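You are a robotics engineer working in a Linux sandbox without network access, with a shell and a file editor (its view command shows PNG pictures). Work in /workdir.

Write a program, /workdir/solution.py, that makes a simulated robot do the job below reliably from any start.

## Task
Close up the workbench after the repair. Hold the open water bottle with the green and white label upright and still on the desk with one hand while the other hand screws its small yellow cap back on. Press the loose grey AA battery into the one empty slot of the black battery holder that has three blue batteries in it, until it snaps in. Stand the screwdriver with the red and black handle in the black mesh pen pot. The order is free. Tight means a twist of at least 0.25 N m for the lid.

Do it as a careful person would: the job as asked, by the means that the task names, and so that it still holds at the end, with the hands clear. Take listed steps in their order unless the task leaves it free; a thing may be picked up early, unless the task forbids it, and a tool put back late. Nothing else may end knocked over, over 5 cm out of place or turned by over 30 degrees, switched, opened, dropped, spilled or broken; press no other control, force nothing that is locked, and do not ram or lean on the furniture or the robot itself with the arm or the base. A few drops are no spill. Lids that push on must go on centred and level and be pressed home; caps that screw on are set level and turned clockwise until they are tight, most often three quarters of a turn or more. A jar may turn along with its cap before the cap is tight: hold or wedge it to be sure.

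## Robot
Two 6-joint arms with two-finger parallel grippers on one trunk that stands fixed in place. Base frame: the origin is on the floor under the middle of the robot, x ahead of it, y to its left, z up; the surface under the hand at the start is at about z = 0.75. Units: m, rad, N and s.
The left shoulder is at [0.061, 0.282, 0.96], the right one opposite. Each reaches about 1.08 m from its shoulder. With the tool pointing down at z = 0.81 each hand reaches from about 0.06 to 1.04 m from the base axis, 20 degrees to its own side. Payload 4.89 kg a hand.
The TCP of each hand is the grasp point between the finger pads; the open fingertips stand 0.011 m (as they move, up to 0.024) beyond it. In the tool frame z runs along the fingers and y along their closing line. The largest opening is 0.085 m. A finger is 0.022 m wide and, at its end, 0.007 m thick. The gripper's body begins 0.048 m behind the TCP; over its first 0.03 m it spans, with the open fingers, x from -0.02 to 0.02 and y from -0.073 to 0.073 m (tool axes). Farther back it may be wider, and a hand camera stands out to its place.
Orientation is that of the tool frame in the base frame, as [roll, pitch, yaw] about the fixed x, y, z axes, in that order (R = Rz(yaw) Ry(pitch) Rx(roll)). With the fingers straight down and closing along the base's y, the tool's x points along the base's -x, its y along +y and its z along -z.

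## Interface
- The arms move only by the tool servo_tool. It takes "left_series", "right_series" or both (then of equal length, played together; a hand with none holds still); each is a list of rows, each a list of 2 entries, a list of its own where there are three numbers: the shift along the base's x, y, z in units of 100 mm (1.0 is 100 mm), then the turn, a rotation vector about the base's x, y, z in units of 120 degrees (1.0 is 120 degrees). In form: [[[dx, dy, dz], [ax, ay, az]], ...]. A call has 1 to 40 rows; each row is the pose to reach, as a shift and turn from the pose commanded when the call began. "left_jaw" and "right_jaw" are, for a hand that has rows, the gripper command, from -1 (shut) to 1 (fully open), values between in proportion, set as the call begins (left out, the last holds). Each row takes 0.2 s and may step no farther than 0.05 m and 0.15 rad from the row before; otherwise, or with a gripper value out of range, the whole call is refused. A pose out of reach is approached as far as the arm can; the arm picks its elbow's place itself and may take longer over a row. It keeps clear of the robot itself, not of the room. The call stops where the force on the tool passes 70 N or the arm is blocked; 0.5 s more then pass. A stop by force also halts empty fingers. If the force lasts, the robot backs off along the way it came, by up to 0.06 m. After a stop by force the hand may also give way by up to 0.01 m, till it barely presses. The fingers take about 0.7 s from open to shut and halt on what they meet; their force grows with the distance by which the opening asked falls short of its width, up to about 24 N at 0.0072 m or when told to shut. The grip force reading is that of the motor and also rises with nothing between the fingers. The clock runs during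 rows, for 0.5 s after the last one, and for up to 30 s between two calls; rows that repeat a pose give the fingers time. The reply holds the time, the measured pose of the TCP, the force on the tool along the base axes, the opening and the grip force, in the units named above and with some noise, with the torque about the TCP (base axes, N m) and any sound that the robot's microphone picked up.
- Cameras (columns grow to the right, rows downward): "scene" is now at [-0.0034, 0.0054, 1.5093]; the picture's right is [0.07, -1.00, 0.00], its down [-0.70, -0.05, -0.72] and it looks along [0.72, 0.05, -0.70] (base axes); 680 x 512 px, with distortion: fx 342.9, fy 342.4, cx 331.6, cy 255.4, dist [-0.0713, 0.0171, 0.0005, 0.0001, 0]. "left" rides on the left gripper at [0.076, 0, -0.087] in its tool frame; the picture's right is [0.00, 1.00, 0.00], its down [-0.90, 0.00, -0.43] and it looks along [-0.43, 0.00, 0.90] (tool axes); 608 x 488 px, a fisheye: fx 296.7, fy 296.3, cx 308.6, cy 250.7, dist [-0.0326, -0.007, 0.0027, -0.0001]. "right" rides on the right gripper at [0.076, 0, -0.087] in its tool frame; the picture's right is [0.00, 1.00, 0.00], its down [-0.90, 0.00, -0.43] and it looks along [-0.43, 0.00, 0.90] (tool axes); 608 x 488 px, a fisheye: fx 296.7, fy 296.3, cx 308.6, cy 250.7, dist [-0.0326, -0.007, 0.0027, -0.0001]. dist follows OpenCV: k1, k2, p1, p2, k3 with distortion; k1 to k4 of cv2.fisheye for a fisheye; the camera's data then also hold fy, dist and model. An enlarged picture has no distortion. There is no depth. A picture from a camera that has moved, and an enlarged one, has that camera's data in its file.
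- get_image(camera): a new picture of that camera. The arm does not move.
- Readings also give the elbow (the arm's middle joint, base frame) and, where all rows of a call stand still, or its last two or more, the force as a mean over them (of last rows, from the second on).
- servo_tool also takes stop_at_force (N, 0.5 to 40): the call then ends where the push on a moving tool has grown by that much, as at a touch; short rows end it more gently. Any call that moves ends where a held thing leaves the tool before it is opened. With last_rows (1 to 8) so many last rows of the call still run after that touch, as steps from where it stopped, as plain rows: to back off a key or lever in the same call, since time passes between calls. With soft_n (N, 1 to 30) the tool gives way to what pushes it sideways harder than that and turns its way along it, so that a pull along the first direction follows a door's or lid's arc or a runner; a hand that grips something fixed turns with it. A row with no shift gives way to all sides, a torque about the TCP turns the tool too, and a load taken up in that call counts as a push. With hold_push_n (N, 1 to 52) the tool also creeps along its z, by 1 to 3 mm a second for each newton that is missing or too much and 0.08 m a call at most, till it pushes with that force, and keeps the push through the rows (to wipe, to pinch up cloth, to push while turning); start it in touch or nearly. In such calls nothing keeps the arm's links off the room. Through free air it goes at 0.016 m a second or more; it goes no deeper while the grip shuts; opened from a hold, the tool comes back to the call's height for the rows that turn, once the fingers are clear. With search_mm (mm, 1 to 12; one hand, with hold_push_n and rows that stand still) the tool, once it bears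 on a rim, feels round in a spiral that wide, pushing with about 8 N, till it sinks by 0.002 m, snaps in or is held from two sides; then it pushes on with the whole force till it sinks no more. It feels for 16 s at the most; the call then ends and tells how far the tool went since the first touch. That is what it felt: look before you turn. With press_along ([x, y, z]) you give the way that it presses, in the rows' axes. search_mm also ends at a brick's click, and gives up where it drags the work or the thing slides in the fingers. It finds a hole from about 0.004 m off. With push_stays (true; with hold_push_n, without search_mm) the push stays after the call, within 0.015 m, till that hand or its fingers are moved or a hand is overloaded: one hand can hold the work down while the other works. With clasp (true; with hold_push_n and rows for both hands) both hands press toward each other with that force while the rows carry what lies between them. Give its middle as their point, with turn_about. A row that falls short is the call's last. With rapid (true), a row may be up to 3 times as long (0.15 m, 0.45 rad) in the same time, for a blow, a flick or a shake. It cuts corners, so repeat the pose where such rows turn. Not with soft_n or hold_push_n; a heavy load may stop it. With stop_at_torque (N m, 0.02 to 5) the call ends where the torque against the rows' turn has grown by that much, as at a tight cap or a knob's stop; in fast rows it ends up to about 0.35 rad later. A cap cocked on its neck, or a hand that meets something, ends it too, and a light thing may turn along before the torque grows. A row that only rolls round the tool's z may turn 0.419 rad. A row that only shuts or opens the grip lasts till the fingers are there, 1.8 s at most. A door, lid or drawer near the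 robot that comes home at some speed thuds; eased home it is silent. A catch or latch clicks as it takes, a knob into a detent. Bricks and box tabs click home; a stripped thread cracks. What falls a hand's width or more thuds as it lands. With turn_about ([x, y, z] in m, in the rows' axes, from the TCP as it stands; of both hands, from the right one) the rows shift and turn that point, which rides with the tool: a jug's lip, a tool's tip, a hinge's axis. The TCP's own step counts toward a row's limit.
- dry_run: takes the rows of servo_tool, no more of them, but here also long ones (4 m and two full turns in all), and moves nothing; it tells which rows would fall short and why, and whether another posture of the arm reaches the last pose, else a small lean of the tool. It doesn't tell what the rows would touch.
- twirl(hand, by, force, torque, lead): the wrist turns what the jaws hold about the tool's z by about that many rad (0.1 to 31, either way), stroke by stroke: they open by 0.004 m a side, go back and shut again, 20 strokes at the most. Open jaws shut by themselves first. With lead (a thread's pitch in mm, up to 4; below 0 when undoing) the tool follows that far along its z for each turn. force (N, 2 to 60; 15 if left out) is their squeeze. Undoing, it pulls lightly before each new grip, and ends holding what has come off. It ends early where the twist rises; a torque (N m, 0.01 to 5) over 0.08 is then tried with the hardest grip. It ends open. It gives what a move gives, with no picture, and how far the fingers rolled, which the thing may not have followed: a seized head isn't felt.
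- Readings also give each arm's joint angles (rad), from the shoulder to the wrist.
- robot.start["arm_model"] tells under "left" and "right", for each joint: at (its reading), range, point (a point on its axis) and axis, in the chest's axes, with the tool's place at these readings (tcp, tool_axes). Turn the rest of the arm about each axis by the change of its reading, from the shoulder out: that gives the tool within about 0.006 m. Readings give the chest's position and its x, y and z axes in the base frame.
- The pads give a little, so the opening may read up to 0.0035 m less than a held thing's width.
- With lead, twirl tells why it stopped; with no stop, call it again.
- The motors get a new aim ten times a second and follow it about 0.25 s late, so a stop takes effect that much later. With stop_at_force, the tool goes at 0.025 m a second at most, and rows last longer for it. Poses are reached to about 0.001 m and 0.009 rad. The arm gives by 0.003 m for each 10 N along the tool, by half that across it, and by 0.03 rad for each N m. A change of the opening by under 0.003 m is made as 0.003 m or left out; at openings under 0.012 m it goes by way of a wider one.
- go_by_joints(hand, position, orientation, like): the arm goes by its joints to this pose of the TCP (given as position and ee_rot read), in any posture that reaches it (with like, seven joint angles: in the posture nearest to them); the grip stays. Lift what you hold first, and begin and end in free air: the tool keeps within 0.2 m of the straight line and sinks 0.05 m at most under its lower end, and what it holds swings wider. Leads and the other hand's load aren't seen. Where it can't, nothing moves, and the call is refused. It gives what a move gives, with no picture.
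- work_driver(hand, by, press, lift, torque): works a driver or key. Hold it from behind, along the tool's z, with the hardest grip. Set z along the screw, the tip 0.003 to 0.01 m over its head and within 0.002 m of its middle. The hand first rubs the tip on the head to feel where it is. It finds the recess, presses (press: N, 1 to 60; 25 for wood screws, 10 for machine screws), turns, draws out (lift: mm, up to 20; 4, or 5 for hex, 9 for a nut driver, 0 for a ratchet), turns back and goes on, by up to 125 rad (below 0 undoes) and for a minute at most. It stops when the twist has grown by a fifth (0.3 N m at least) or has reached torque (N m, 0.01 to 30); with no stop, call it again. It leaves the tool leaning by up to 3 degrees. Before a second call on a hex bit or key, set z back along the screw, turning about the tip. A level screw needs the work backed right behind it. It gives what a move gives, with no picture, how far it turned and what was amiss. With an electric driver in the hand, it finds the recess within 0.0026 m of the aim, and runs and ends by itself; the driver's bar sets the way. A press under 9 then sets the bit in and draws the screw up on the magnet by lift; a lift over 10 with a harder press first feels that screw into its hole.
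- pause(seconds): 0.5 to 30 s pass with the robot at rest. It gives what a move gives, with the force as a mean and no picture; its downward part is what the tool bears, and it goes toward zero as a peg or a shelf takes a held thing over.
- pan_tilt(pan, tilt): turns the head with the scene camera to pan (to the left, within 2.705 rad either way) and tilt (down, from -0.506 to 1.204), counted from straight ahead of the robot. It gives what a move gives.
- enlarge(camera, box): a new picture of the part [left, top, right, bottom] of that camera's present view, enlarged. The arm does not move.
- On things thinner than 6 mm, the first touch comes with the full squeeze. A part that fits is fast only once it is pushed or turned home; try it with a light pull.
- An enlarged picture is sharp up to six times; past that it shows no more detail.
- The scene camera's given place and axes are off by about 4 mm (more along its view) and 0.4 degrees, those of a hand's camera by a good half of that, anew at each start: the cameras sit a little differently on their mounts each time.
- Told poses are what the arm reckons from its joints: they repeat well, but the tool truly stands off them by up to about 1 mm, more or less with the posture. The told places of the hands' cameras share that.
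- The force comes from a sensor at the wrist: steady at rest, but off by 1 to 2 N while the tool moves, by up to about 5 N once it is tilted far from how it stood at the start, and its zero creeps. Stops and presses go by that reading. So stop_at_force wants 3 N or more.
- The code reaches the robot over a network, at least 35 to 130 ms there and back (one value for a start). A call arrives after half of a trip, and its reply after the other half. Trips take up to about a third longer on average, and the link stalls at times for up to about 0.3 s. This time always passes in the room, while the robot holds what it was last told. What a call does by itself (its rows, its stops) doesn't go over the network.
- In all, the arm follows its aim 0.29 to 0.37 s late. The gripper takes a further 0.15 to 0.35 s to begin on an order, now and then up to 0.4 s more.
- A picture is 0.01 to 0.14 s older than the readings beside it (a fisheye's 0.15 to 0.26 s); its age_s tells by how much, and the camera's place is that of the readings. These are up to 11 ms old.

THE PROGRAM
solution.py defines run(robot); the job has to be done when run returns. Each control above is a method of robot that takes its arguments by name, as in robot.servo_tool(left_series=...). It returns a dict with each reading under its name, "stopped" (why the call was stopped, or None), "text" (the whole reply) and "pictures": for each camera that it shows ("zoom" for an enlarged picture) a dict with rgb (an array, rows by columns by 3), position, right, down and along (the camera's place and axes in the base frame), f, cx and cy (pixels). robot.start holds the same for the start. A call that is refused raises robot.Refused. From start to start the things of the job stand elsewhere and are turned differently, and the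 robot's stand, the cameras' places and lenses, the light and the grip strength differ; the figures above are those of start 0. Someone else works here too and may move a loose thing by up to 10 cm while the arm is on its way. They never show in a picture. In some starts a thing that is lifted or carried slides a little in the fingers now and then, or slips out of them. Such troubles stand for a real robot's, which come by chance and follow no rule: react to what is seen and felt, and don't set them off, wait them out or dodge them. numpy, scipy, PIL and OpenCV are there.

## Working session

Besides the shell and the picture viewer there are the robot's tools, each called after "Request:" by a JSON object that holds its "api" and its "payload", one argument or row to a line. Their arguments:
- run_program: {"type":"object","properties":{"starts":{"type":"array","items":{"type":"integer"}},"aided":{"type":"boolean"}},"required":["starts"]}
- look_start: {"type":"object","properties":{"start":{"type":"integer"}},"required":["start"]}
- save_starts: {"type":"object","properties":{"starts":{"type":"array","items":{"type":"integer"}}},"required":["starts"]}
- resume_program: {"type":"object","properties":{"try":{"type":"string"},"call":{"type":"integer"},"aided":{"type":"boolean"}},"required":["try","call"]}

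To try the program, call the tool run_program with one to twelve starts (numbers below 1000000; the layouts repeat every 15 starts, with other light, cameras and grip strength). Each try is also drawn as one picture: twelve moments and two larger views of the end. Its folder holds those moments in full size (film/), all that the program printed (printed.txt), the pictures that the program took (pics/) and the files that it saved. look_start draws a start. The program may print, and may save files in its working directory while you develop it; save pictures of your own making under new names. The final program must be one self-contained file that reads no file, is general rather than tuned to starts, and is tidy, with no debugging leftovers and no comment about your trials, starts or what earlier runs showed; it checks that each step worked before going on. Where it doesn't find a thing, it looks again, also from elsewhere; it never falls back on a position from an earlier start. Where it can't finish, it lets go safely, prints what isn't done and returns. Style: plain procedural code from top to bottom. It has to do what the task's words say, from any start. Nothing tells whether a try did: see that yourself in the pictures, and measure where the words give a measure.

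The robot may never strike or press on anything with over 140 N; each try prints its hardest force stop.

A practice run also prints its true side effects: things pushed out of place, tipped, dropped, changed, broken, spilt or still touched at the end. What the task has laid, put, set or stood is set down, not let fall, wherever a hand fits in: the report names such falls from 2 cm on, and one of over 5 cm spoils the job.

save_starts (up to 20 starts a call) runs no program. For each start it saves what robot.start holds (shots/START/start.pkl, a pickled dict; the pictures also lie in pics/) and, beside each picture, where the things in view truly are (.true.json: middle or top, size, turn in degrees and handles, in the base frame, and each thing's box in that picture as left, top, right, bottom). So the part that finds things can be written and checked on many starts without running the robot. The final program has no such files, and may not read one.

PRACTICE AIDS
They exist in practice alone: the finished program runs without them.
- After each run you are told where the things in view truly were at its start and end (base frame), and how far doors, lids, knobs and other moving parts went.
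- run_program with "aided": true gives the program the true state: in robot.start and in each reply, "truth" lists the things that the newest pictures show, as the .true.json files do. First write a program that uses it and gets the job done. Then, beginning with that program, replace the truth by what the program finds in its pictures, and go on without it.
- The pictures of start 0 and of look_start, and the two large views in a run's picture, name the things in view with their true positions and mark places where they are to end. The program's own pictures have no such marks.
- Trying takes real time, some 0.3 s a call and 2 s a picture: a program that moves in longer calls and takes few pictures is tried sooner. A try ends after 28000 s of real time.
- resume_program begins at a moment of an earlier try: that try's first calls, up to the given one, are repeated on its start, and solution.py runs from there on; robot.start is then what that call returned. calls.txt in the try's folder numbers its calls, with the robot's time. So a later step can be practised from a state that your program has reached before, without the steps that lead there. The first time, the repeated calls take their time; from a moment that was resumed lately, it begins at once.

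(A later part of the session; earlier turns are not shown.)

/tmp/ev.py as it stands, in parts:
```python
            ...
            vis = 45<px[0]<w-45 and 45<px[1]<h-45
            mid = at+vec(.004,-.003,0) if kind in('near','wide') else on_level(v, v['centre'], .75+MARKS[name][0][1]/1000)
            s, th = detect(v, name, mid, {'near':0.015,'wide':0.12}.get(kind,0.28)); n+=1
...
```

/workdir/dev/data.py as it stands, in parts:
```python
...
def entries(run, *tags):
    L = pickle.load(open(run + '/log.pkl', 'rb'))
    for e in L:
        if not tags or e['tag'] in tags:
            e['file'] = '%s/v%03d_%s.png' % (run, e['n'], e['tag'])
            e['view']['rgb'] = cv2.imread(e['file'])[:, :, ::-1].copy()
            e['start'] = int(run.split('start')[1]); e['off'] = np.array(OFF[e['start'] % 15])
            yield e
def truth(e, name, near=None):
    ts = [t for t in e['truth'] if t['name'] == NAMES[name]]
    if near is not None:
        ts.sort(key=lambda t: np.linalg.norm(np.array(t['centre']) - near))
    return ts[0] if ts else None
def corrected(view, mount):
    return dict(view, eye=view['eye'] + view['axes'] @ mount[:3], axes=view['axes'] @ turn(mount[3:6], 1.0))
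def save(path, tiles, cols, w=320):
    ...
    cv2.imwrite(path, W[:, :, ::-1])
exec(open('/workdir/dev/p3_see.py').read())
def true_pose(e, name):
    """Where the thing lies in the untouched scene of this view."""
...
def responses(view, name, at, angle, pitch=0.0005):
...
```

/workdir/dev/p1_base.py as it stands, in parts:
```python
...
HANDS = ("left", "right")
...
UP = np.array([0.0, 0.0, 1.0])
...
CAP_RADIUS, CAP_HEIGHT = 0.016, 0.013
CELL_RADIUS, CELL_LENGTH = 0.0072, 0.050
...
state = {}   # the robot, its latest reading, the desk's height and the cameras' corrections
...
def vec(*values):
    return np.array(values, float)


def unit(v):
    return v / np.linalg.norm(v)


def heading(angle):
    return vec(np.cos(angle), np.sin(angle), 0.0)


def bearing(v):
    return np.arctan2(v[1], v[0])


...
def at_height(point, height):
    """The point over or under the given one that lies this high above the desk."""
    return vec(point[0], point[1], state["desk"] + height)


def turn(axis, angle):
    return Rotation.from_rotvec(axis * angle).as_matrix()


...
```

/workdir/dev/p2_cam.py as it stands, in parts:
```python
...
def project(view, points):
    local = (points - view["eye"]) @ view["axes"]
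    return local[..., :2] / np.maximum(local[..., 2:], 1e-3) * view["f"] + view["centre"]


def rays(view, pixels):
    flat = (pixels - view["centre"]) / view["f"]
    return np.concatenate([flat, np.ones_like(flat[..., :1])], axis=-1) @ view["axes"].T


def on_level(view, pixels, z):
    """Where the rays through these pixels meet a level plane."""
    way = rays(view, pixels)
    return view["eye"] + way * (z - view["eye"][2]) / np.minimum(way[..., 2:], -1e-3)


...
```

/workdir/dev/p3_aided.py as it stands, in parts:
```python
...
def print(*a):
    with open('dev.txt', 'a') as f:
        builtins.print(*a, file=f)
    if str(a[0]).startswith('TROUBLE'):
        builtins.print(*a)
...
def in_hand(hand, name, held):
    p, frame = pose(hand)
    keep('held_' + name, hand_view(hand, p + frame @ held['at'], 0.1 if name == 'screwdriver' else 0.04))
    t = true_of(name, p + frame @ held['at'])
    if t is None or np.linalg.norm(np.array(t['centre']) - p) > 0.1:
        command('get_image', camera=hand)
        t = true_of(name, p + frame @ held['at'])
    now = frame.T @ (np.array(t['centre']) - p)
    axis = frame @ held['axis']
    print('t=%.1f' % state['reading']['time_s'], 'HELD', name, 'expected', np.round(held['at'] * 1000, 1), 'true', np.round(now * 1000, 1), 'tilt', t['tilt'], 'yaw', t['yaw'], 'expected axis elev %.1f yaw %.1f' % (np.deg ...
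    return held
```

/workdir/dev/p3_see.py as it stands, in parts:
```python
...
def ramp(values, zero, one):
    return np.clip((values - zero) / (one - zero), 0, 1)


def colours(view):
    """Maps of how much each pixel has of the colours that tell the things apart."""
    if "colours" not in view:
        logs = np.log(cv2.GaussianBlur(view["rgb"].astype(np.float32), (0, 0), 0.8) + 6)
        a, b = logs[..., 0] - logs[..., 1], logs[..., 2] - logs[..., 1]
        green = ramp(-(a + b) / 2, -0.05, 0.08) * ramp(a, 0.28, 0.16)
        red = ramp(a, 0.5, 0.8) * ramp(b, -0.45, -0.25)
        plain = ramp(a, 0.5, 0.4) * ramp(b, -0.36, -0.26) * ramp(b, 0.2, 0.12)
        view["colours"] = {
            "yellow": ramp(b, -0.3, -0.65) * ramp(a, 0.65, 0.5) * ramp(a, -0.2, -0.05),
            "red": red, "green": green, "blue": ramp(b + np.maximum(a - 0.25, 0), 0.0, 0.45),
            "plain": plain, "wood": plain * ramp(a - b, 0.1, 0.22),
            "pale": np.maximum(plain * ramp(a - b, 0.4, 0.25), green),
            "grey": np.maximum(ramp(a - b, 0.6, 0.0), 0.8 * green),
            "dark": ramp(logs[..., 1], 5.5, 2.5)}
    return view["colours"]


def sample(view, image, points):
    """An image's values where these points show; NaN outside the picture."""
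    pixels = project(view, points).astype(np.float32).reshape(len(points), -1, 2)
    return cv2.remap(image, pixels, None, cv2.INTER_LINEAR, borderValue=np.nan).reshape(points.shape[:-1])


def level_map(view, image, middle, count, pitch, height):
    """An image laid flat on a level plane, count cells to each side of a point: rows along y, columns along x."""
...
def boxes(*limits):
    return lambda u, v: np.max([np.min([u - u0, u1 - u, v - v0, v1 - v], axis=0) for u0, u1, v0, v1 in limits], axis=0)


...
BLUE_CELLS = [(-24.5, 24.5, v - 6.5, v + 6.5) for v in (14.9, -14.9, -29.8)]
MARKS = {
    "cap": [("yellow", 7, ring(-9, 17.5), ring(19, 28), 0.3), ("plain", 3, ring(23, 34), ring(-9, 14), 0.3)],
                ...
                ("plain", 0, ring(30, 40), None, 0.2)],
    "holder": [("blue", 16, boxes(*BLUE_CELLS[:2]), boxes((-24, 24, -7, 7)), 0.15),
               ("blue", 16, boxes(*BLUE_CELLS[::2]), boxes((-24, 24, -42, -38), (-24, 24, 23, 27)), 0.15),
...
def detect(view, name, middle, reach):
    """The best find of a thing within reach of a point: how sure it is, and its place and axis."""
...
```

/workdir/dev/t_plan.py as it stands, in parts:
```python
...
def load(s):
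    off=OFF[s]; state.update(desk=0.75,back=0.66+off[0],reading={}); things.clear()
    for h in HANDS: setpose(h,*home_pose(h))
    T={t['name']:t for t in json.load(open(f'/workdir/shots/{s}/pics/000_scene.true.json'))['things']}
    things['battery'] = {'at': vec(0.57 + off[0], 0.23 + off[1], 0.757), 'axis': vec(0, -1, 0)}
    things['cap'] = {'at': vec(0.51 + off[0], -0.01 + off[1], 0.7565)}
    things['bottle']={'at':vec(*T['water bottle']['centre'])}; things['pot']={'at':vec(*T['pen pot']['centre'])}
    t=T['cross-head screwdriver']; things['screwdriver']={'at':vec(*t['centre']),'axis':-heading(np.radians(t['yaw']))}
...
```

View /tmp/a.png

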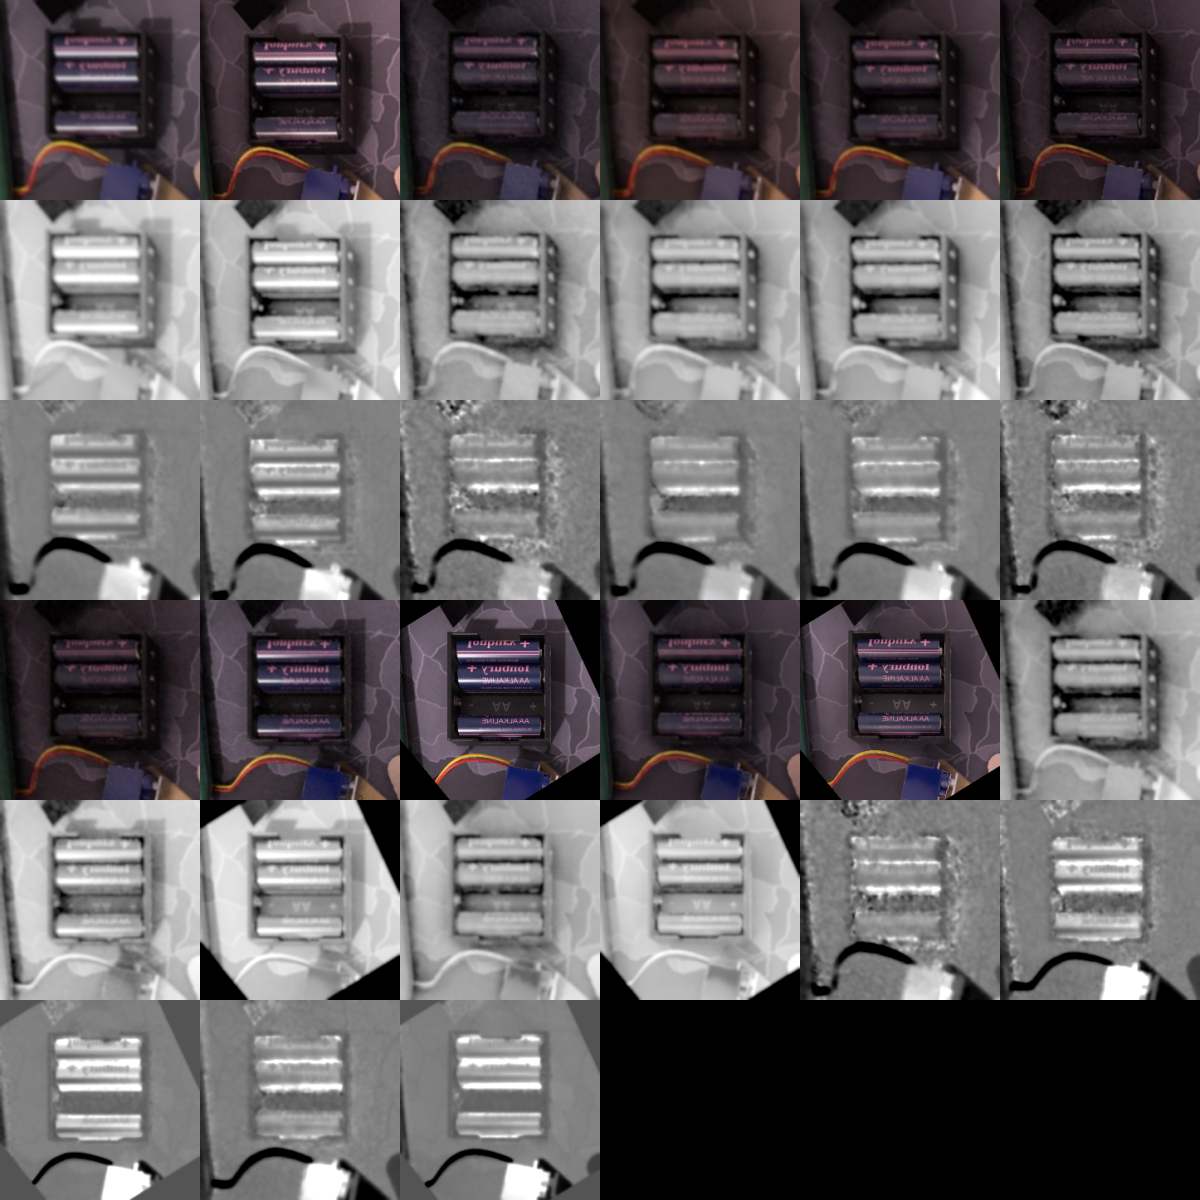

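```bash
cd /workdir && python - <<'E'
s=open('/tmp/ev.py').read()
s=s.replace("on_level(v, v['centre'], .75","on_level(v, vec(w/2,h/2), .75")
open('/tmp/ev.py','w').write(s)
s=open('dev/p3_see.py').read()
s=s.replace('''"blue": ramp(b + np.maximum(a - 0.25, 0), 0.0, 0.45),''','''"blue": ramp(b, -0.1, 0.4) * ramp(a, 0.9, 0.7),''')
s=s.replace('''"dark": ramp(logs[..., 1], 5.5, 2.5)}''','''"dark": ramp(logs[..., 1], 5.5, 1.8)}''')
a=s.index('    "holder": [("blue"'); b=s.index('SPAN =')
s=s[:a]+'''    "holder": [("dark", 16, boxes((-23, 23, -7, 7)), boxes(*CELL_TOPS), 0.04),
               ("dark", 14, boxes(*CELL_SEAMS), boxes(*CELL_TOPS), 0.04),
               ("dark", 17, boxes((25.5, 28, -36, 21), (-28, -25.5, -36, 21)), boxes(*CELL_TOPS), 0.04),
               ("blue", 16, boxes(*BLUE_CELLS), boxes((-23, 23, -6, 6), (26, 28, -36, 21), (-28, -26, -36, 21)), 0.08)]}
'''+s[b:]
s=s.replace('MARKS = {','''CELL_TOPS = [(-24, 24, v - 4.5, v + 4.5) for v in (14.9, -14.9, -29.8)]
CELL_SEAMS = [(-24, 24, v - 1.2, v + 1.2) for v in (22.4, 7.4, -7.4, -22.4, -37.2)]
MARKS = {''')
open('dev/p3_see.py','w').write(s)
E
cat > /tmp/resp.py <<'E'
exec(open('/workdir/dev/data.py').read())
M = pickle.load(open('/tmp/mounts.pkl','rb'))
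name=sys.argv[1]
for kind in sys.argv[2].split(','):
    for run in sorted(glob.glob('/workdir/runs/' + ('015_*' if kind in ('survey','tour') else '007_*'))):
        for e in entries(run, kind+'_'+name, kind):
            cam=e['view']['camera']; v = corrected(e['view'], M[run, cam]) if cam!='scene' else e['view']
            state['desk']=0.75+(M[run,cam][6] if cam!='scene' else 0)
            at, yaw = true_pose(e, name)
            if at is None: continue
            px = project(v, at_height(at, MARKS[name][0][1]/1000)); h,w = v['rgb'].shape[:2]
            if not (45<px[0]<w-45 and 45<px[1]<h-45): continue
            s, th = detect(v, name, at, 0.02 if cam=='scene' else 0.008)
            r = responses(v, name, th['at'], bearing(th['axis']))
            print(kind, e['start'], e['n'], '%.2f'%s, np.round((th['at']-at)[:2]*1000,1), '%.0f'%(np.degrees(bearing(th['axis']))-yaw), ' '.join('%.2f/%.2f'%tuple(x) for x in r))
E
python /tmp/resp.py holder tour,survey,wide
```

```text
tour 17 14 0.30 [ 1.6 -1.8] -0 0.39/0.89 0.21/0.72 0.33/0.86 0.22/0.58
tour 18 14 0.29 [-0.8 -3.2] -0 0.41/0.89 0.21/0.67 0.35/0.84 0.25/0.60
tour 19 12 0.00 [-4.4  7. ] -266 0.08/0.37 0.06/0.16 0.11/0.28 0.03/0.11
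tour 19 14 0.28 [ 2.8 -1.6] 0 0.32/0.87 0.19/0.71 0.24/0.85 0.19/0.56
tour 20 12 0.00 [11.  -4.8] -91 0.06/0.35 0.03/0.17 0.05/0.24 0.05/0.33
tour 20 14 0.26 [ 1.2 -2.2] 0 0.33/0.87 0.17/0.67 0.23/0.82 0.20/0.58
tour 22 12 0.00 [10.2 -5.6] -91 0.06/0.39 0.04/0.19 0.04/0.21 0.05/0.38
tour 22 14 0.29 [ 0.6 -2. ] -0 0.34/0.88 0.18/0.69 0.24/0.83 0.21/0.61
tour 25 12 0.00 [-1.6  2.2] -284 0.04/0.20 0.06/0.16 0.11/0.32 0.06/0.20
tour 25 14 0.30 [ 1.6 -1. ] 0 0.34/0.88 0.22/0.74 0.28/0.85 0.19/0.57
tour 28 12 0.00 [0.6 0.6] -275 0.05/0.24 0.04/0.13 0.11/0.29 0.07/0.28
tour 28 14 0.30 [ 1.  -1.4] -0 0.33/0.89 0.20/0.73 0.25/0.83 0.21/0.59
survey 17 3 0.07 [-15. -12.] -182 0.25/0.77 0.10/0.42 0.11/0.44 0.29/0.50
survey 18 3 0.11 [ 3.4 -3.2] -0 0.33/0.85 0.12/0.49 0.22/0.83 0.15/0.34
survey 19 3 0.11 [3.8 7.4] 1 0.35/0.86 0.09/0.37 0.18/0.79 0.18/0.46
survey 20 2 0.08 [14.2  8.8] 0 0.26/0.71 0.08/0.42 0.19/0.78 0.11/0.38
survey 20 3 0.10 [11.6  3.4] 0 0.34/0.85 0.08/0.37 0.18/0.78 0.14/0.43
survey 22 2 0.06 [ 6.  -0.6] -0 0.29/0.75 0.07/0.41 0.17/0.77 0.09/0.28
survey 22 3 0.08 [ 0.4 -5. ] 0 0.36/0.85 0.07/0.33 0.18/0.78 0.14/0.37
survey 25 3 0.07 [-4.   0.6] 0 0.30/0.85 0.08/0.35 0.17/0.75 0.12/0.33
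survey 28 2 0.07 [-3.6 -5. ] -0 0.31/0.80 0.06/0.27 0.14/0.74 0.15/0.49
survey 28 3 0.08 [-6.  -3.2] -0 0.35/0.84 0.07/0.31 0.16/0.76 0.15/0.42
wide 0 26 0.41 [ 0. -1.] -0 0.32/0.86 0.25/0.77 0.33/0.84 0.40/0.77
wide 1 26 0.40 [1. 0.] -0 0.26/0.84 0.24/0.79 0.24/0.85 0.29/0.73
wide 7 26 0.38 [1. 0.] -0 0.28/0.83 0.24/0.79 0.27/0.85 0.28/0.71
wide 8 26 0.42 [0.6 0. ] -0 0.28/0.83 0.25/0.80 0.27/0.86 0.32/0.77
wide 9 26 0.39 [1.  0.6] -0 0.26/0.82 0.25/0.79 0.24/0.85 0.30/0.74
```

```bash
cd /workdir && (OMP_NUM_THREADS=1 timeout 560 python /tmp/ev.py holder tour > /tmp/o1.txt 2>&1 &  OMP_NUM_THREADS=1 timeout 560 python /tmp/ev.py holder survey > /tmp/o2.txt 2>&1; wait); cat /tmp/o1.txt /tmp/o2.txt
```

```text
holder tour 4.0s 7 hits 20.14:0.26 19.14:0.28 18.14:0.29 22.14:0.29 med 0.29 err med 2.5 max 3.3 ang 0 | false 19.12b:0.11 18.12b:0.10 22.12b:0.10 | miss 19.12 20.12 22.12 25.12 28.12
holder survey 4.1s 3 hits 20.3:0.10 19.3:0.11 18.3:0.11 med 0.11 err med 8.4 max 12.0 ang 0 | false 22.3b:0.12 22.4b:0.11 19.4b:0.11 | miss 17.3 20.2 22.2 22.3 25.3 28.2 28.3
```

```bash
cd /workdir && (OMP_NUM_THREADS=1 timeout 570 python /tmp/ev.py cap,bottle,pot,battery tour > /tmp/o1.txt 2>&1 &  OMP_NUM_THREADS=1 timeout 570 python /tmp/ev.py screwdriver tour > /tmp/o2.txt 2>&1; wait); cat /tmp/o1.txt /tmp/o2.txt
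```

```text
cap tour 0.2s 13 hits 20.11:0.49 22.11:0.64 19.11:0.65 28.11:0.73 med 0.84 err med 1.9 max 3.8 ang 0 | false 22.21b:0.43 17.22b:0.40 18.22b:0.40 | miss 25.11
bottle tour 0.2s 6 hits 20.11:0.22 18.20:0.27 17.20:0.28 25.11:0.30 med 0.29 err med 1.4 max 2.4 ang 0 | false 17.14b:0.30 18.14b:0.29 20.14b:0.26 | miss 
pot tour 0.3s 9 hits 18.20:0.11 17.22:0.33 17.20:0.42 20.22:0.44 med 0.45 err med 2.2 max 3.4 ang 0 | false 25.11:0.13 19.12b:0.12 28.12b:0.12 | miss 
battery tour 1.8s 14 hits 25.13:0.34 25.11:0.39 18.13:0.42 28.11:0.43 med 0.46 err med 1.2 max 2.7 ang 1 | false 17.23b:0.46 20.23b:0.45 18.23b:0.43 | miss 
screwdriver tour 3.2s 10 hits 28.22:0.26 19.20:0.31 22.20:0.31 19.22:0.42 med 0.44 err med 3.8 max 7.5 ang 3 | false 18.22:0.21 20.22:0.18 18.21b:0.16 | miss 18.22 20.22
```

```bash
cd /workdir && cat > /tmp/w1.py <<'E'
exec(open('/workdir/dev/data.py').read())
M = pickle.load(open('/tmp/mounts.pkl','rb'))
tiles=[]
for run in sorted(glob.glob('/workdir/runs/015_*'))[:4]:
    rgb=[]; wood=[]
    for e in entries(run,'tour'):
        if e['n'] not in (11,13,20,22): continue
        v=corrected(e['view'],M[run,e['view']['camera']])
        mid=vec(0.5,0,0)
        c=np.dstack([level_map(v,v['rgb'][...,k].astype(np.float32),mid,160,0.004,0) for k in range(3)])
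        rgb.append(c); wood.append(level_map(v,colours(v)['wood'],mid,160,0.004,0))
    c=np.nanmedian(rgb,axis=0); w=np.nanmax(wood,axis=0)
    f=lambda m: np.nan_to_num(m)[::-1,90:240].swapaxes(0,1)[::-1]
    tiles+=[f(c).astype(np.uint8), f(w)]
save('/tmp/a.png',tiles,2,640)
E
python /tmp/w1.py 2>/dev/null
```

```text
(no output)
```

View /tmp/a.png

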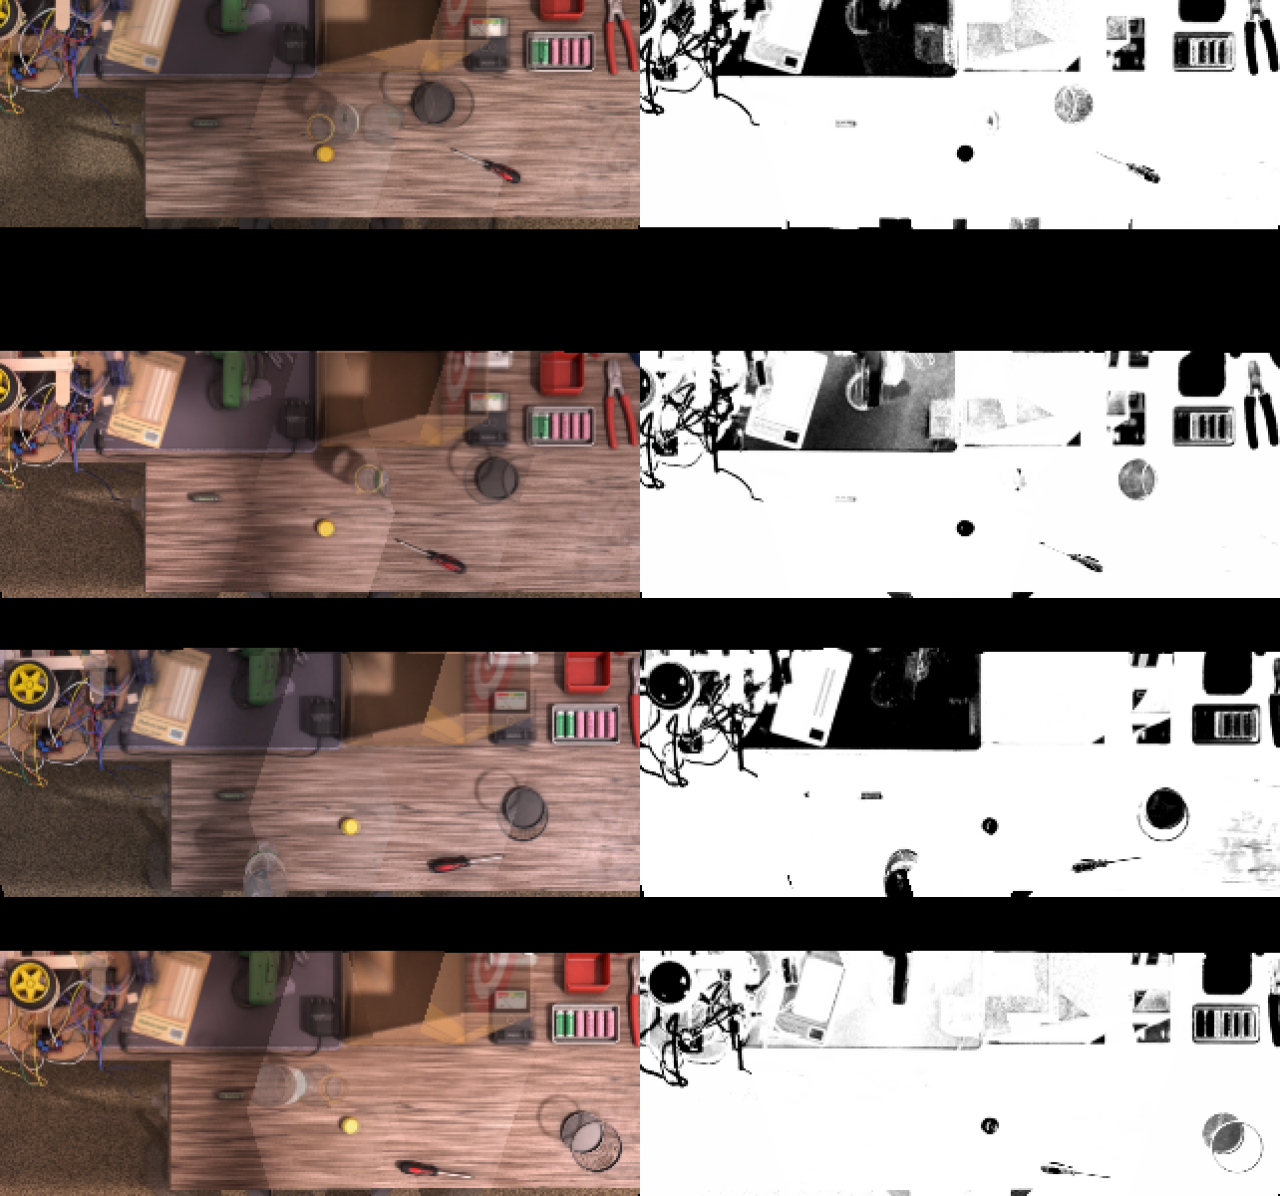

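```bash
cd /workdir && cat > /tmp/w2.py <<'E'
exec(open('/workdir/dev/data.py').read())
def mode(rgb):
    logs=np.log(cv2.resize(rgb,(76,76),interpolation=cv2.INTER_AREA).astype(np.float32)+6).reshape(-1,3)
    ab=logs[:,[0,2]]-logs[:,1:2]
    m=vec(.26,-.10)
    for r in (.14,.1,.08,.06,.06):
        k=np.linalg.norm(ab-m,axis=1)<r
        if k.sum()<5: break
        m=np.median(ab[k],axis=0)
    return m, k.mean()
for run in sorted(glob.glob('/workdir/runs/015_*'))+sorted(glob.glob('/workdir/runs/007_*')):
    out={}
    for e in entries(run,'survey','cal_left','cal_right'):
        if e['n'] in (0,1,2) or e['tag']!='survey':
            m,k=mode(e['view']['rgb']); out.setdefault(e['view']['camera'],[]).append(m)
    print(run[-7:], ' | '.join('%s %s sd %s'%(c[0], np.round(np.median(v,axis=0),2), np.round(np.ptp(v,axis=0),2)) for c,v in out.items()))
E
python /tmp/w2.py
```

```text
start17 s [ 0.24 -0.1 ] sd [0.06 0.09] | l [ 0.26 -0.11] sd [0.03 0.02] | r [ 0.25 -0.12] sd [0.04 0.04]
start18 s [ 0.31 -0.1 ] sd [0.02 0.  ] | l [ 0.31 -0.11] sd [0.04 0.02] | r [ 0.27 -0.09] sd [0.04 0.03]
start19 s [ 0.27 -0.08] sd [0.06 0.08] | l [ 0.25 -0.06] sd [0.02 0.01] | r [ 0.26 -0.07] sd [0.01 0.02]
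start20 s [ 0.32 -0.18] sd [0.06 0.06] | l [ 0.35 -0.15] sd [0.03 0.01] | r [ 0.28 -0.12] sd [0.02 0.02]
start22 s [ 0.27 -0.06] sd [0.01 0.01] | l [ 0.28 -0.1 ] sd [0.01 0.01] | r [ 0.26 -0.08] sd [0.02 0.02]
start25 s [ 0.33 -0.12] sd [0.07 0.06] | l [ 0.31 -0.09] sd [0.02 0.01] | r [ 0.3  -0.09] sd [0.03 0.03]
start28 s [ 0.25 -0.16] sd [0.   0.01] | l [ 0.28 -0.08] sd [0.02 0.02] | r [ 0.24 -0.11] sd [0.02 0.02]
_start0 s [ 0.25 -0.1 ] sd [0.06 0.09] | l [ 0.24 -0.07] sd [0.03 0.02] | r [ 0.26 -0.09] sd [0.03 0.03]
_start1 s [ 0.28 -0.1 ] sd [0.01 0.01] | l [ 0.24 -0.07] sd [0.08 0.08] | r [ 0.32 -0.14] sd [0.02 0.03]
_start6 s [ 0.31 -0.19] sd [0.14 0.12] | l [ 0.33 -0.18] sd [0.02 0.01] | r [ 0.28 -0.17] sd [0.02 0.02]
_start7 s [ 0.22 -0.07] sd [0.01 0.  ] | l [ 0.23 -0.05] sd [0.01 0.01] | r [ 0.22 -0.07] sd [0.02 0.02]
_start8 s [ 0.25 -0.1 ] sd [0.01 0.01] | l [ 0.28 -0.09] sd [0.02 0.01] | r [ 0.24 -0.11] sd [0.02 0.02]
_start9 s [ 0.3  -0.15] sd [0.13 0.12] | l [ 0.27 -0.11] sd [0.03 0.01] | r [ 0.27 -0.14] sd [0.02 0.02]
```

```bash
cd /workdir && cat > /tmp/w3.py <<'E'
exec(open('/workdir/dev/data.py').read())
M = pickle.load(open('/tmp/mounts.pkl','rb'))
def chroma(rgb, blur):
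    logs=np.log(cv2.GaussianBlur(rgb.astype(np.float32),(0,0),blur)+6)
    return logs[...,[0,2]]-logs[...,1:2]
def mode(views):
    ab=np.vstack([chroma(v['rgb'],3)[::8,::8].reshape(-1,2) for v in views])
    m=vec(.27,-.10)
    for r in (.14,.1,.08,.06,.06):
        m=np.median(ab[np.linalg.norm(ab-m,axis=1)<r],axis=0)
    return m
tiles=[]
for run in sorted(glob.glob('/workdir/runs/015_*')):
    es=[e for e in entries(run,'tour') if e['n'] in (11,13,20,22)]
    maps=[]
    for hand in HANDS:
        vs=[e['view'] for e in es if e['view']['camera']==hand]
        m=mode(vs)
        for v in vs:
            wood=(np.linalg.norm(chroma(v['rgb'],3)-m,axis=2)<0.09).astype(np.float32)
            maps.append(level_map(v,wood,vec(.5,0,0),100,0.005,0))
    w=np.nanmean(maps,axis=0)
    share=np.nanmean(w,axis=0); share[np.isfinite(w).mean(0)<0.5]=0
    xs=0.5+0.005*np.arange(-100,101)
    k=np.argmax(np.convolve(share,np.ones(21),'same'))
    top=share[k-10:k+11].mean()
    end=k+np.argmax(share[k:]<0.65*top)
    print(run[-7:], 'back %.3f'%(xs[end]-es[0]['off'][0]), 'top %.2f'%top, np.round(share[end-6:end+8],2))
    tiles.append(np.nan_to_num(w)[::-1,20:160].swapaxes(0,1)[::-1])
save('/tmp/a.png',tiles,4,300)
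E
python /tmp/w3.py 2>/dev/null
```

```text
start17 back 0.670 top 0.81 [0.87 0.94 0.94 0.94 0.94 0.58 0.51 0.36 0.14 0.13 0.12 0.13 0.12 0.11]
start18 back 0.660 top 0.87 [0.8  0.87 0.91 0.93 0.92 0.92 0.55 0.45 0.23 0.11 0.11 0.12 0.12 0.1 ]
start19 back 0.665 top 0.83 [0.91 0.96 0.98 0.96 0.95 0.73 0.48 0.43 0.18 0.14 0.13 0.13 0.11 0.1 ]
start20 back 0.665 top 0.90 [0.92 0.94 0.96 0.94 0.92 0.89 0.52 0.44 0.2  0.14 0.13 0.13 0.13 0.11]
start22 back 0.670 top 0.80 [0.84 0.96 0.96 0.95 0.95 0.73 0.46 0.25 0.14 0.13 0.13 0.13 0.12 0.11]
start25 back 0.665 top 0.83 [0.86 0.91 0.96 0.96 0.95 0.8  0.48 0.39 0.16 0.15 0.13 0.14 0.12 0.12]
start28 back 0.670 top 0.82 [0.96 0.98 0.97 0.96 0.91 0.53 0.43 0.16 0.13 0.14 0.13 0.13 0.11 0.11]
```

View /tmp/a.png

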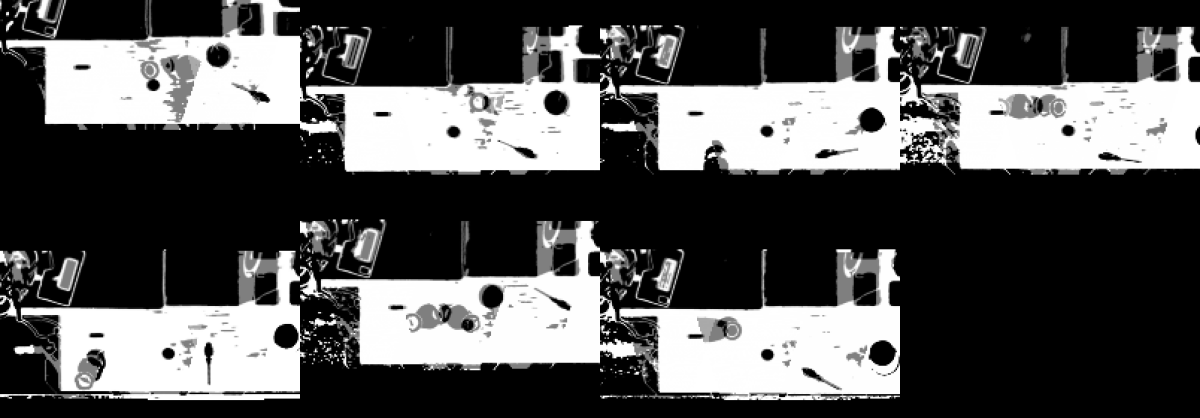

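```bash
cd /workdir && grep -h HELD runs/007_start*/dev.txt | cut -c1-175 | awk 'NR%1==0' | sed 's/expected axis/ax/; s/opening.*//' | head -50; python - <<'E'
exec(open('/workdir/dev/data.py').read())
tiles=[]
for run in ['runs/007_start0','runs/007_start8']:
    es=list(entries(run,'held_cap','held_battery','held_screwdriver','held_head','seated','capped','laid','pressed','stood'))
    print([ (e['n'],e['tag']) for e in es])
    if run.endswith('8'): tiles+=[e['view']['rgb'] for e in es]
save('/tmp/a.png',tiles,5,256)
E
```

```text
t=96.6 HELD cap expected [-0.  -0.  19.1] true [-0.2 -0.5 19. ] tilt 0 yaw -90.0 ax elev 89.7 yaw -120.1 
t=122.2 HELD cap expected [-0.  -0.  19.1] true [-0.7 -0.5 16.5] tilt 1 yaw -17.0 ax elev 89.7 yaw 178.3 
t=126.6 HELD cap expected [-0.  -0.  19.1] true [-0.6  0.1 16.2] tilt 2 yaw -17.0 ax elev 89.8 yaw 51.4 
t=223.8 HELD battery expected [-0.5  0.  18.8] true [-0.2  0.1 21.3] tilt 2 yaw -90.0 ax elev 0.0 yaw -90.0 
t=235.1 HELD battery expected [-0.5  0.  18.8] true [-1.   0.3 20.9] tilt 4 yaw 122.0 ax elev 0.0 yaw 122.1 
t=242.4 HELD battery expected [-0.5  0.  18.8] true [-0.6  0.2 21. ] tilt 4 yaw 122.0 ax elev 0.2 yaw 122.1 
t=289.6 HELD screwdriver expected [38.1  0.  56.6] true [38.4  0.1 56.4] tilt 0 yaw 107.0 ax elev -0.1 yaw -72.6 
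t=299.4 HELD screwdriver expected [38.1  0.  56.6] true [37.9  0.3 56.8] tilt 78 yaw 45.0 ax elev -77.4 yaw -135.1 
t=307.3 HELD screwdriver expected [38.1  0.  56.6] true [39.8  0.3 55.3] tilt 77 yaw 43.0 ax elev -77.4 yaw -135.0 
t=94.2 HELD cap expected [ 0.1  0.  23.5] true [-0.2  0.4 22.8] tilt 0 yaw -90.0 ax elev 90.0 yaw -90.0 
t=118.8 HELD cap expected [ 0.1  0.  23.5] true [-0.   0.3 23.2] tilt 0 yaw -70.0 ax elev 89.9 yaw 76.1 
t=120.6 HELD cap expected [ 0.1  0.  23.5] true [ 0.1  0.3 22.5] tilt 0 yaw -70.0 ax elev 89.9 yaw 76.1 
t=212.9 HELD battery expected [-0.2  0.  19.9] true [-0.2 -1.1 19.4] tilt 2 yaw -90.0 ax elev 0.0 yaw -89.8 
t=223.5 HELD battery expected [-0.2  0.  19.9] true [ 1.1  1.2 20.3] tilt 2 yaw 122.0 ax elev 0.0 yaw 121.9 
t=229.6 HELD battery expected [-0.2  0.  19.9] true [ 0.8  0.5 19.5] tilt 2 yaw 122.0 ax elev 0.0 yaw 121.9 
t=272.9 HELD screwdriver expected [48.2 -0.  32.8] true [48.3  0.1 32.1] tilt 0 yaw 85.0 ax elev 0.0 yaw -95.0 
t=286.9 HELD screwdriver expected [48.2 -0.  32.8] true [48.3  0.  32.8] tilt 78 yaw -2.0 ax elev -77.6 yaw 177.7 
t=294.6 HELD screwdriver expected [48.2 -0.  32.8] true [48.4  0.3 31.8] tilt 78 yaw -2.0 ax elev -77.6 yaw 177.9 
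t=110.2 HELD cap expected [-0.2 -0.  19.6] true [-0.1 -0.1 19.2] tilt 0 yaw -90.0 ax elev 89.9 yaw 120.2 
t=140.5 HELD cap expected [-0.2 -0.  19.6] true [-0.1  0.4 18.8] tilt 1 yaw -61.0 ax elev 89.5 yaw 48.5 
t=143.6 HELD cap expected [-0.2 -0.  19.6] true [-0.  -0.3 18.8] tilt 0 yaw -61.0 ax elev 89.8 yaw -45.9 
t=101.4 HELD cap expected [-0.6  0.  18.6] true [-0.7  0.3 18.2] tilt 0 yaw -90.0 ax elev 90.0 yaw 120.1 
t=129.6 HELD cap expected [-0.6  0.  18.6] true [-1.   0.6 17.8] tilt 0 yaw -120.0 ax elev 89.9 yaw 38.6 
t=131.7 HELD cap expected [-0.6  0.  18.6] true [-0.8  0.1 18.5] tilt 0 yaw -120.0 ax elev 89.9 yaw 38.6 
t=235.8 HELD battery expected [-0.6  0.  19.5] true [-0.5  0.2 19.8] tilt 2 yaw -90.0 ax elev -0.0 yaw -90.1 
t=247.0 HELD battery expected [-0.6  0.  19.5] true [-0.   0.2 19.3] tilt 2 yaw 122.0 ax elev -0.0 yaw 122.1 
t=250.1 HELD battery expected [-0.6  0.  19.5] true [-0.  -0.5 18.6] tilt 2 yaw 122.0 ax elev -0.0 yaw 122.1 
t=298.2 HELD screwdriver expected [49.7  0.  17.3] true [49.7  0.6 16.7] tilt 0 yaw 120.0 ax elev -0.1 yaw -60.1 
t=311.2 HELD screwdriver expected [49.7  0.  17.3] true [49.6 -0.6 16.6] tilt 84 yaw 45.0 ax elev -77.6 yaw -134.8 
t=319.2 HELD screwdriver expected [49.7  0.  17.3] true [49.2  0.2 15.5] tilt 84 yaw 47.0 ax elev -77.5 yaw -135.3 
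t=111.9 HELD cap expected [ 0.1 -0.  18.9] true [ 0.1  0.2 18.5] tilt 0 yaw -90.0 ax elev 89.9 yaw -135.1 
t=144.8 HELD cap expected [ 0.1 -0.  18.9] true [ 0.7 -0.  17.9] tilt 0 yaw -45.0 ax elev 89.8 yaw -7.7 
t=148.1 HELD cap expected [ 0.1 -0.  18.9] true [ 0.2  0.4 18.9] tilt 0 yaw -45.0 ax elev 89.6 yaw -144.3 
t=245.2 HELD battery expected [-0.5 -0.  21.5] true [-0.4  0.4 21.8] tilt 1 yaw -90.0 ax elev -0.0 yaw -90.1 
t=257.3 HELD battery expected [-0.5 -0.  21.5] true [ 0.1  0.  21.3] tilt 2 yaw 122.0 ax elev 0.3 yaw 121.8 
t=261.5 HELD battery expected [-0.5 -0.  21.5] true [-0.2  0.  21.6] tilt 2 yaw 122.0 ax elev -0.2 yaw 121.8 
t=308.1 HELD screwdriver expected [48.4 -0.  33. ] true [48.9 -0.6 33.3] tilt 0 yaw 48.0 ax elev 0.4 yaw -132.1 
t=324.1 HELD screwdriver expected [48.4 -0.  33. ] true [47.9 -0.1 32.3] tilt 79 yaw 45.0 ax elev -77.4 yaw -134.5 
t=332.6 HELD screwdriver expected [48.4 -0.  33. ] true [48.4 -0.3 32.2] tilt 78 yaw 44.0 ax elev -77.5 yaw -134.8 
[(17, 'held_cap'), (21, 'held_cap'), (22, 'held_cap'), (23, 'seated'), (25, 'capped'), (30, 'held_battery'), (32, 'held_battery'), (33, 'held_battery'), (34, 'laid'), (35, 'pressed'), (40, 'held_screwdriver'), (43, 'held_screwdriver'), (44, 'held_head'), (45, 'held_screwdriver'), (46, 'stood')]
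[(17, 'held_cap'), (21, 'held_cap'), (22, 'held_cap'), (23, 'seated'), (25, 'capped'), (30, 'held_battery'), (32, 'held_battery'), (33, 'held_battery'), (34, 'laid'), (35, 'pressed'), (40, 'held_screwdriver'), (43, 'held_screwdriver'), (44, 'held_head'), (45, 'held_screwdriver'), (46, 'stood')]
```

View /tmp/a.png

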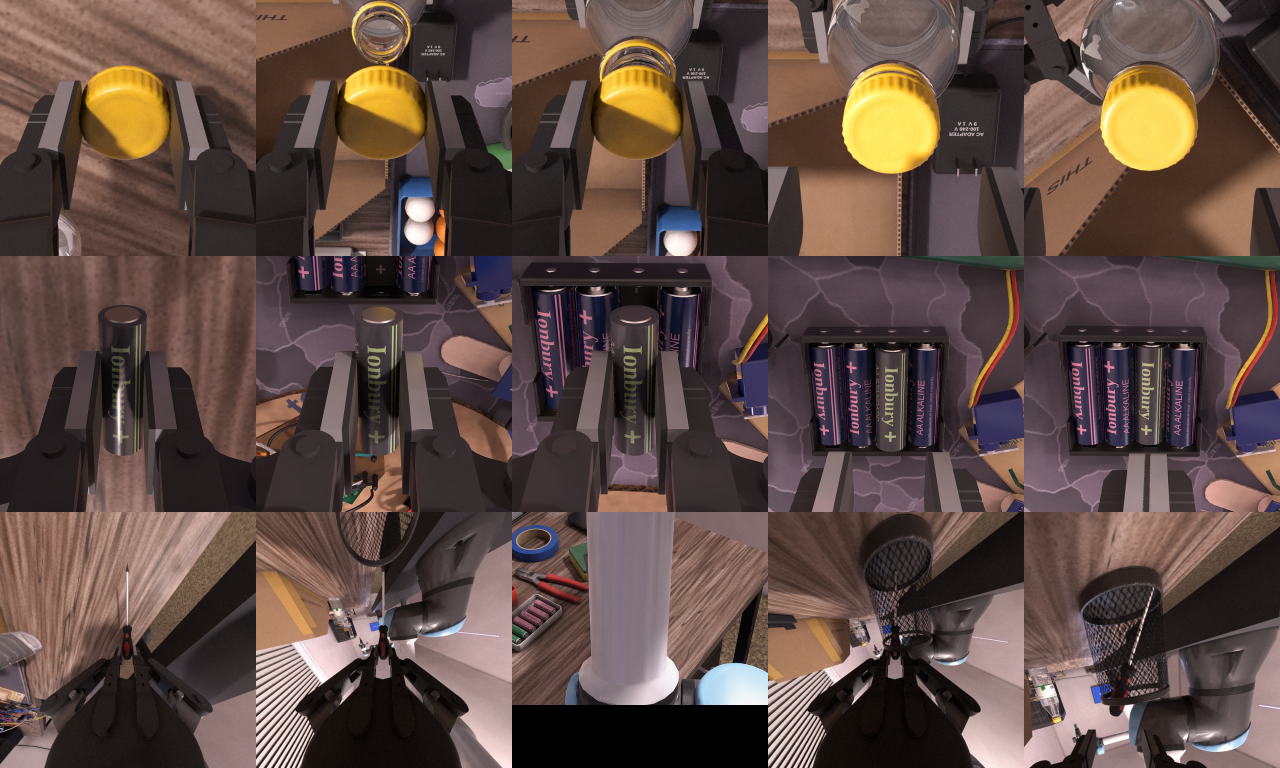

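```bash
cd /workdir && cat > dev/p3_track.py <<'E'


# ---------------------------------------------------------------- following a thing in the fingers

# The part of each thing that is watched, as a cylinder (its ends along the axis and its radius),
# and the colour difference that shows its outline or its print whatever the light.
WATCHED = {"cap": (-CAP_HEIGHT / 2, CAP_HEIGHT / 2, CAP_RADIUS, (0, 1, -1)),
           "battery": (-0.024, 0.024, CELL_RADIUS, (0, 1, -1)),
           "screwdriver": (-0.060, -0.003, 0.0085, (1, -1, 0))}


def edges(view, name, blur):
    """The edges of a thing's colour in a picture, all brought to about one strength."""
    tint = view["rgb"].astype(np.float32) @ np.float32(WATCHED[name][3])
    band = cv2.GaussianBlur(tint, (0, 0), blur) - cv2.GaussianBlur(tint, (0, 0), 2.5 * blur)
    return band / np.sqrt(cv2.GaussianBlur(band ** 2, (0, 0), 3 * blur) + 2.0)


def in_tool(view, p, frame):
    return dict(view, eye=frame.T @ (view["eye"] - p), axes=frame.T @ view["axes"])


def watched_points(view, name, held):
    """Where the picture's rays meet a held thing; of the plain cap, only those along its outline."""
    first, last, radius, _ = WATCHED[name]
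    height, width = view["rgb"].shape[:2]
    ways = rays(view, np.mgrid[0:width:4, 0:height:4].reshape(2, -1).T.astype(float))
    depths = (held["at"] - view["eye"]) @ view["axes"][:, 2] + np.arange(-0.05, 0.05, 0.0005)
    points = (view["eye"] + ways[:, None] * depths[:, None]).astype(np.float32)
    along = (points - held["at"]) @ held["axis"]
    out = np.linalg.norm(np.cross(points - held["at"], held["axis"]), axis=2) - radius
    outside = np.maximum(out, np.maximum(first - along, along - last))
    nearest = outside.min(axis=1)
    if name == "cap":
        return points[np.arange(len(ways)), outside.argmin(axis=1)][abs(nearest + 0.0003) < 0.0012]
    return points[np.arange(len(ways)), (outside < 0).argmax(axis=1)][nearest < -0.001]


def slid(points, slide):
    """Points of a held thing after it slid along the tool's x and z and swung about its y."""
    return points @ turn(vec(0, 1, 0), slide[2]).T + vec(slide[0], 0, slide[1])


def slide_between(before, after, name, held):
    """How a held thing has slid between two pictures, and how well (up to 1) they then agree."""
    points = watched_points(before, name, held)[:, None]
    slide = np.zeros(3)
    for blur in (5.0, 1.6):
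        wanted, seen = sample(before, edges(before, name, blur), points).ravel(), edges(after, name, blur)

        def misfit(slide):
            return np.nan_to_num(sample(after, seen, slid(points, slide)).ravel() - wanted, nan=1.0)

        if blur > 2:
            tries = np.mgrid[-0.012:0.0121:0.001, -0.009:0.0091:0.003, -0.3:0.31:0.1].reshape(3, -1).T
            slide = min(tries, key=lambda slide: np.sum(misfit(slide) ** 2))
        slide = least_squares(lambda x: misfit(slide + (x - 1) * [0.001, 0.001, 0.03]), np.ones(3),
                              diff_step=0.05, loss="cauchy", f_scale=0.5).x * [0.001, 0.001, 0.03] + slide - [0.001, 0.001, 0.03]
    return slide, 1 - np.mean(misfit(slide) ** 2) / (2 * np.nanvar(wanted))
E
cat > /tmp/tr.py <<'E'
exec(open('/workdir/dev/data.py').read()); exec(open('/workdir/dev/p3_track.py').read())
import time
M = pickle.load(open('/tmp/mounts.pkl','rb'))
tiles=[]
for name in sys.argv[1].split(','):
  for run in sorted(glob.glob('/workdir/runs/007_*')):
    es=list(entries(run,'held_'+name))
    ref=None
    for e in es:
        hand=e['view']['camera']; p,fr=e['poses'][hand]
        t=truth(e,name,p)
        if t is None or np.linalg.norm(np.array(t['centre'])-p)>0.1: continue
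        at=fr.T@(np.array(t['centre'])-p); at[1]=0
        v=in_tool(corrected(e['view'],M[run,hand]),p,fr)
        if ref is None or (t['centre'][2]<0.80 and name=='battery' and t['centre'][0]<0.66):
            ax=UP if name=='cap' else heading(np.radians(t['yaw']+180*(name=='screwdriver')))
            held={'at':at,'axis':unit(fr.T@ax*vec(1,0,1))}; ref=v; tilt0=t['tilt']; continue
        t0=time.time(); s,q=slide_between(ref,v,name,held)
        now=slid(held['at'],s)
        print(name,run[-1],e['n'],'est %5.1f %5.1f %5.1f deg q %.2f'%((now-held['at'])[0]*1e3,(now-held['at'])[2]*1e3,np.degrees(s[2]),q),'| true %5.1f %5.1f'%((at-held['at'])[0]*1e3,(at-held['at'])[2]*1e3),'tilt',tilt0,t['tilt'],'%.1fs'%(time.time()-t0))
E
python /tmp/tr.py cap,battery,screwdriver
```

```text
cap 0 21 est  -0.4  -2.3   1.9 deg q 0.81 | true  -0.4  -2.5 tilt 0 1 0.9s
cap 0 22 est  -0.6  -2.1   1.1 deg q 0.78 | true  -0.4  -2.8 tilt 0 2 0.6s
cap 1 21 est   0.0  -0.3   0.4 deg q 0.62 | true   0.2   0.4 tilt 0 0 0.6s
cap 1 22 est   0.6  -0.7   2.1 deg q 0.52 | true   0.3  -0.3 tilt 0 0 0.6s
cap 7 21 est   0.1  -0.9   1.3 deg q 0.79 | true   0.0  -0.4 tilt 0 1 0.6s
cap 7 22 est  -0.0   0.3   0.0 deg q 0.84 | true   0.0  -0.4 tilt 0 0 0.6s
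cap 8 21 est  -0.3   0.2  -1.1 deg q 0.85 | true  -0.3  -0.4 tilt 0 0 0.6s
cap 8 22 est  -0.1   0.1  -0.8 deg q 0.81 | true  -0.1   0.3 tilt 0 0 0.9s
cap 9 21 est  -1.9   2.6  -6.1 deg q 0.36 | true   0.7  -0.6 tilt 0 0 0.6s
cap 9 22 est   1.9  -4.1   6.9 deg q 0.41 | true   0.1   0.4 tilt 0 0 0.6s
battery 0 32 est  18.0   6.4  11.1 deg q 0.16 | true  -0.8  -0.4 tilt 2 4 1.0s
battery 0 33 est  23.7 -22.0  15.2 deg q 0.18 | true  -0.4  -0.3 tilt 2 4 0.7s
battery 1 32 est  28.6 -24.3  24.3 deg q 0.11 | true   1.3   0.9 tilt 2 2 0.7s
battery 1 33 est  28.5 -23.5  23.7 deg q 0.11 | true   1.0   0.1 tilt 2 2 0.7s
battery 8 32 est   6.1   4.9 -20.1 deg q 0.10 | true   0.5  -0.5 tilt 2 2 0.7s
battery 8 33 est  17.9   8.3  17.2 deg q 0.16 | true   0.5  -1.2 tilt 2 2 0.7s
battery 9 32 est   4.9  -8.1   9.3 deg q 0.58 | true   0.5  -0.5 tilt 1 2 0.8s
battery 9 33 est   7.7 -11.2  13.2 deg q 0.49 | true   0.1  -0.3 tilt 1 2 0.8s
screwdriver 0 43 est  -0.0  -1.2  -2.7 deg q 0.82 | true  -0.5   0.4 tilt 0 78 0.8s
screwdriver 0 45 est   5.3  -5.8  12.7 deg q 0.74 | true   1.4  -1.1 tilt 0 77 0.5s
screwdriver 1 45 est  -0.6   1.3  15.6 deg q 0.83 | true   0.0   0.8 tilt 0 78 0.5s
screwdriver 1 47 est   5.5 -23.6  45.7 deg q 0.69 | true   0.1  -0.3 tilt 0 78 0.5s
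screwdriver 8 43 est   1.6  -4.0   2.3 deg q 0.92 | true  -0.1  -0.1 tilt 0 84 0.5s
screwdriver 8 45 est  -4.3 -27.0  25.5 deg q 0.60 | true  -0.5  -1.2 tilt 0 84 0.5s
screwdriver 9 43 est   1.7  -3.1   4.1 deg q 0.99 | true  -1.0  -1.0 tilt 0 79 0.5s
screwdriver 9 45 est   1.9  -1.9  12.1 deg q 0.73 | true  -0.6  -1.1 tilt 0 78 0.5s
```

```bash
cd /workdir && cat > /tmp/tr2.py <<'E'
exec(open('/workdir/dev/data.py').read()); exec(open('/workdir/dev/p3_track.py').read())
M = pickle.load(open('/tmp/mounts.pkl','rb'))
tiles=[]
for name,run in (('cap',9),('battery',1),('screwdriver',8)):
    run='/workdir/runs/007_start%d'%run
    es=list(entries(run,'held_'+name))[-3:]
    for e in es:
        im=e['view']['rgb'].copy()
        hand=e['view']['camera']; p,fr=e['poses'][hand]; t=truth(e,name,p)
        if e is es[0]:
            at=fr.T@(np.array(t['centre'])-p); at[1]=0
            v=in_tool(corrected(e['view'],M[run,hand]),p,fr)
            ax=UP if name=='cap' else heading(np.radians(t['yaw']+180*(name=='screwdriver')))
            held={'at':at,'axis':unit(fr.T@ax*vec(1,0,1))}
            for q in project(v,watched_points(v,name,held)).astype(int): im[q[1],q[0]]=(0,255,255)
        tiles+=[im[100:520,150:460], (0.5+0.3*edges(e['view'],name,1.6))[100:520,150:460]]
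save('/tmp/a.png',tiles,6,220)
E
python /tmp/tr2.py
```

```text
(no output)
```

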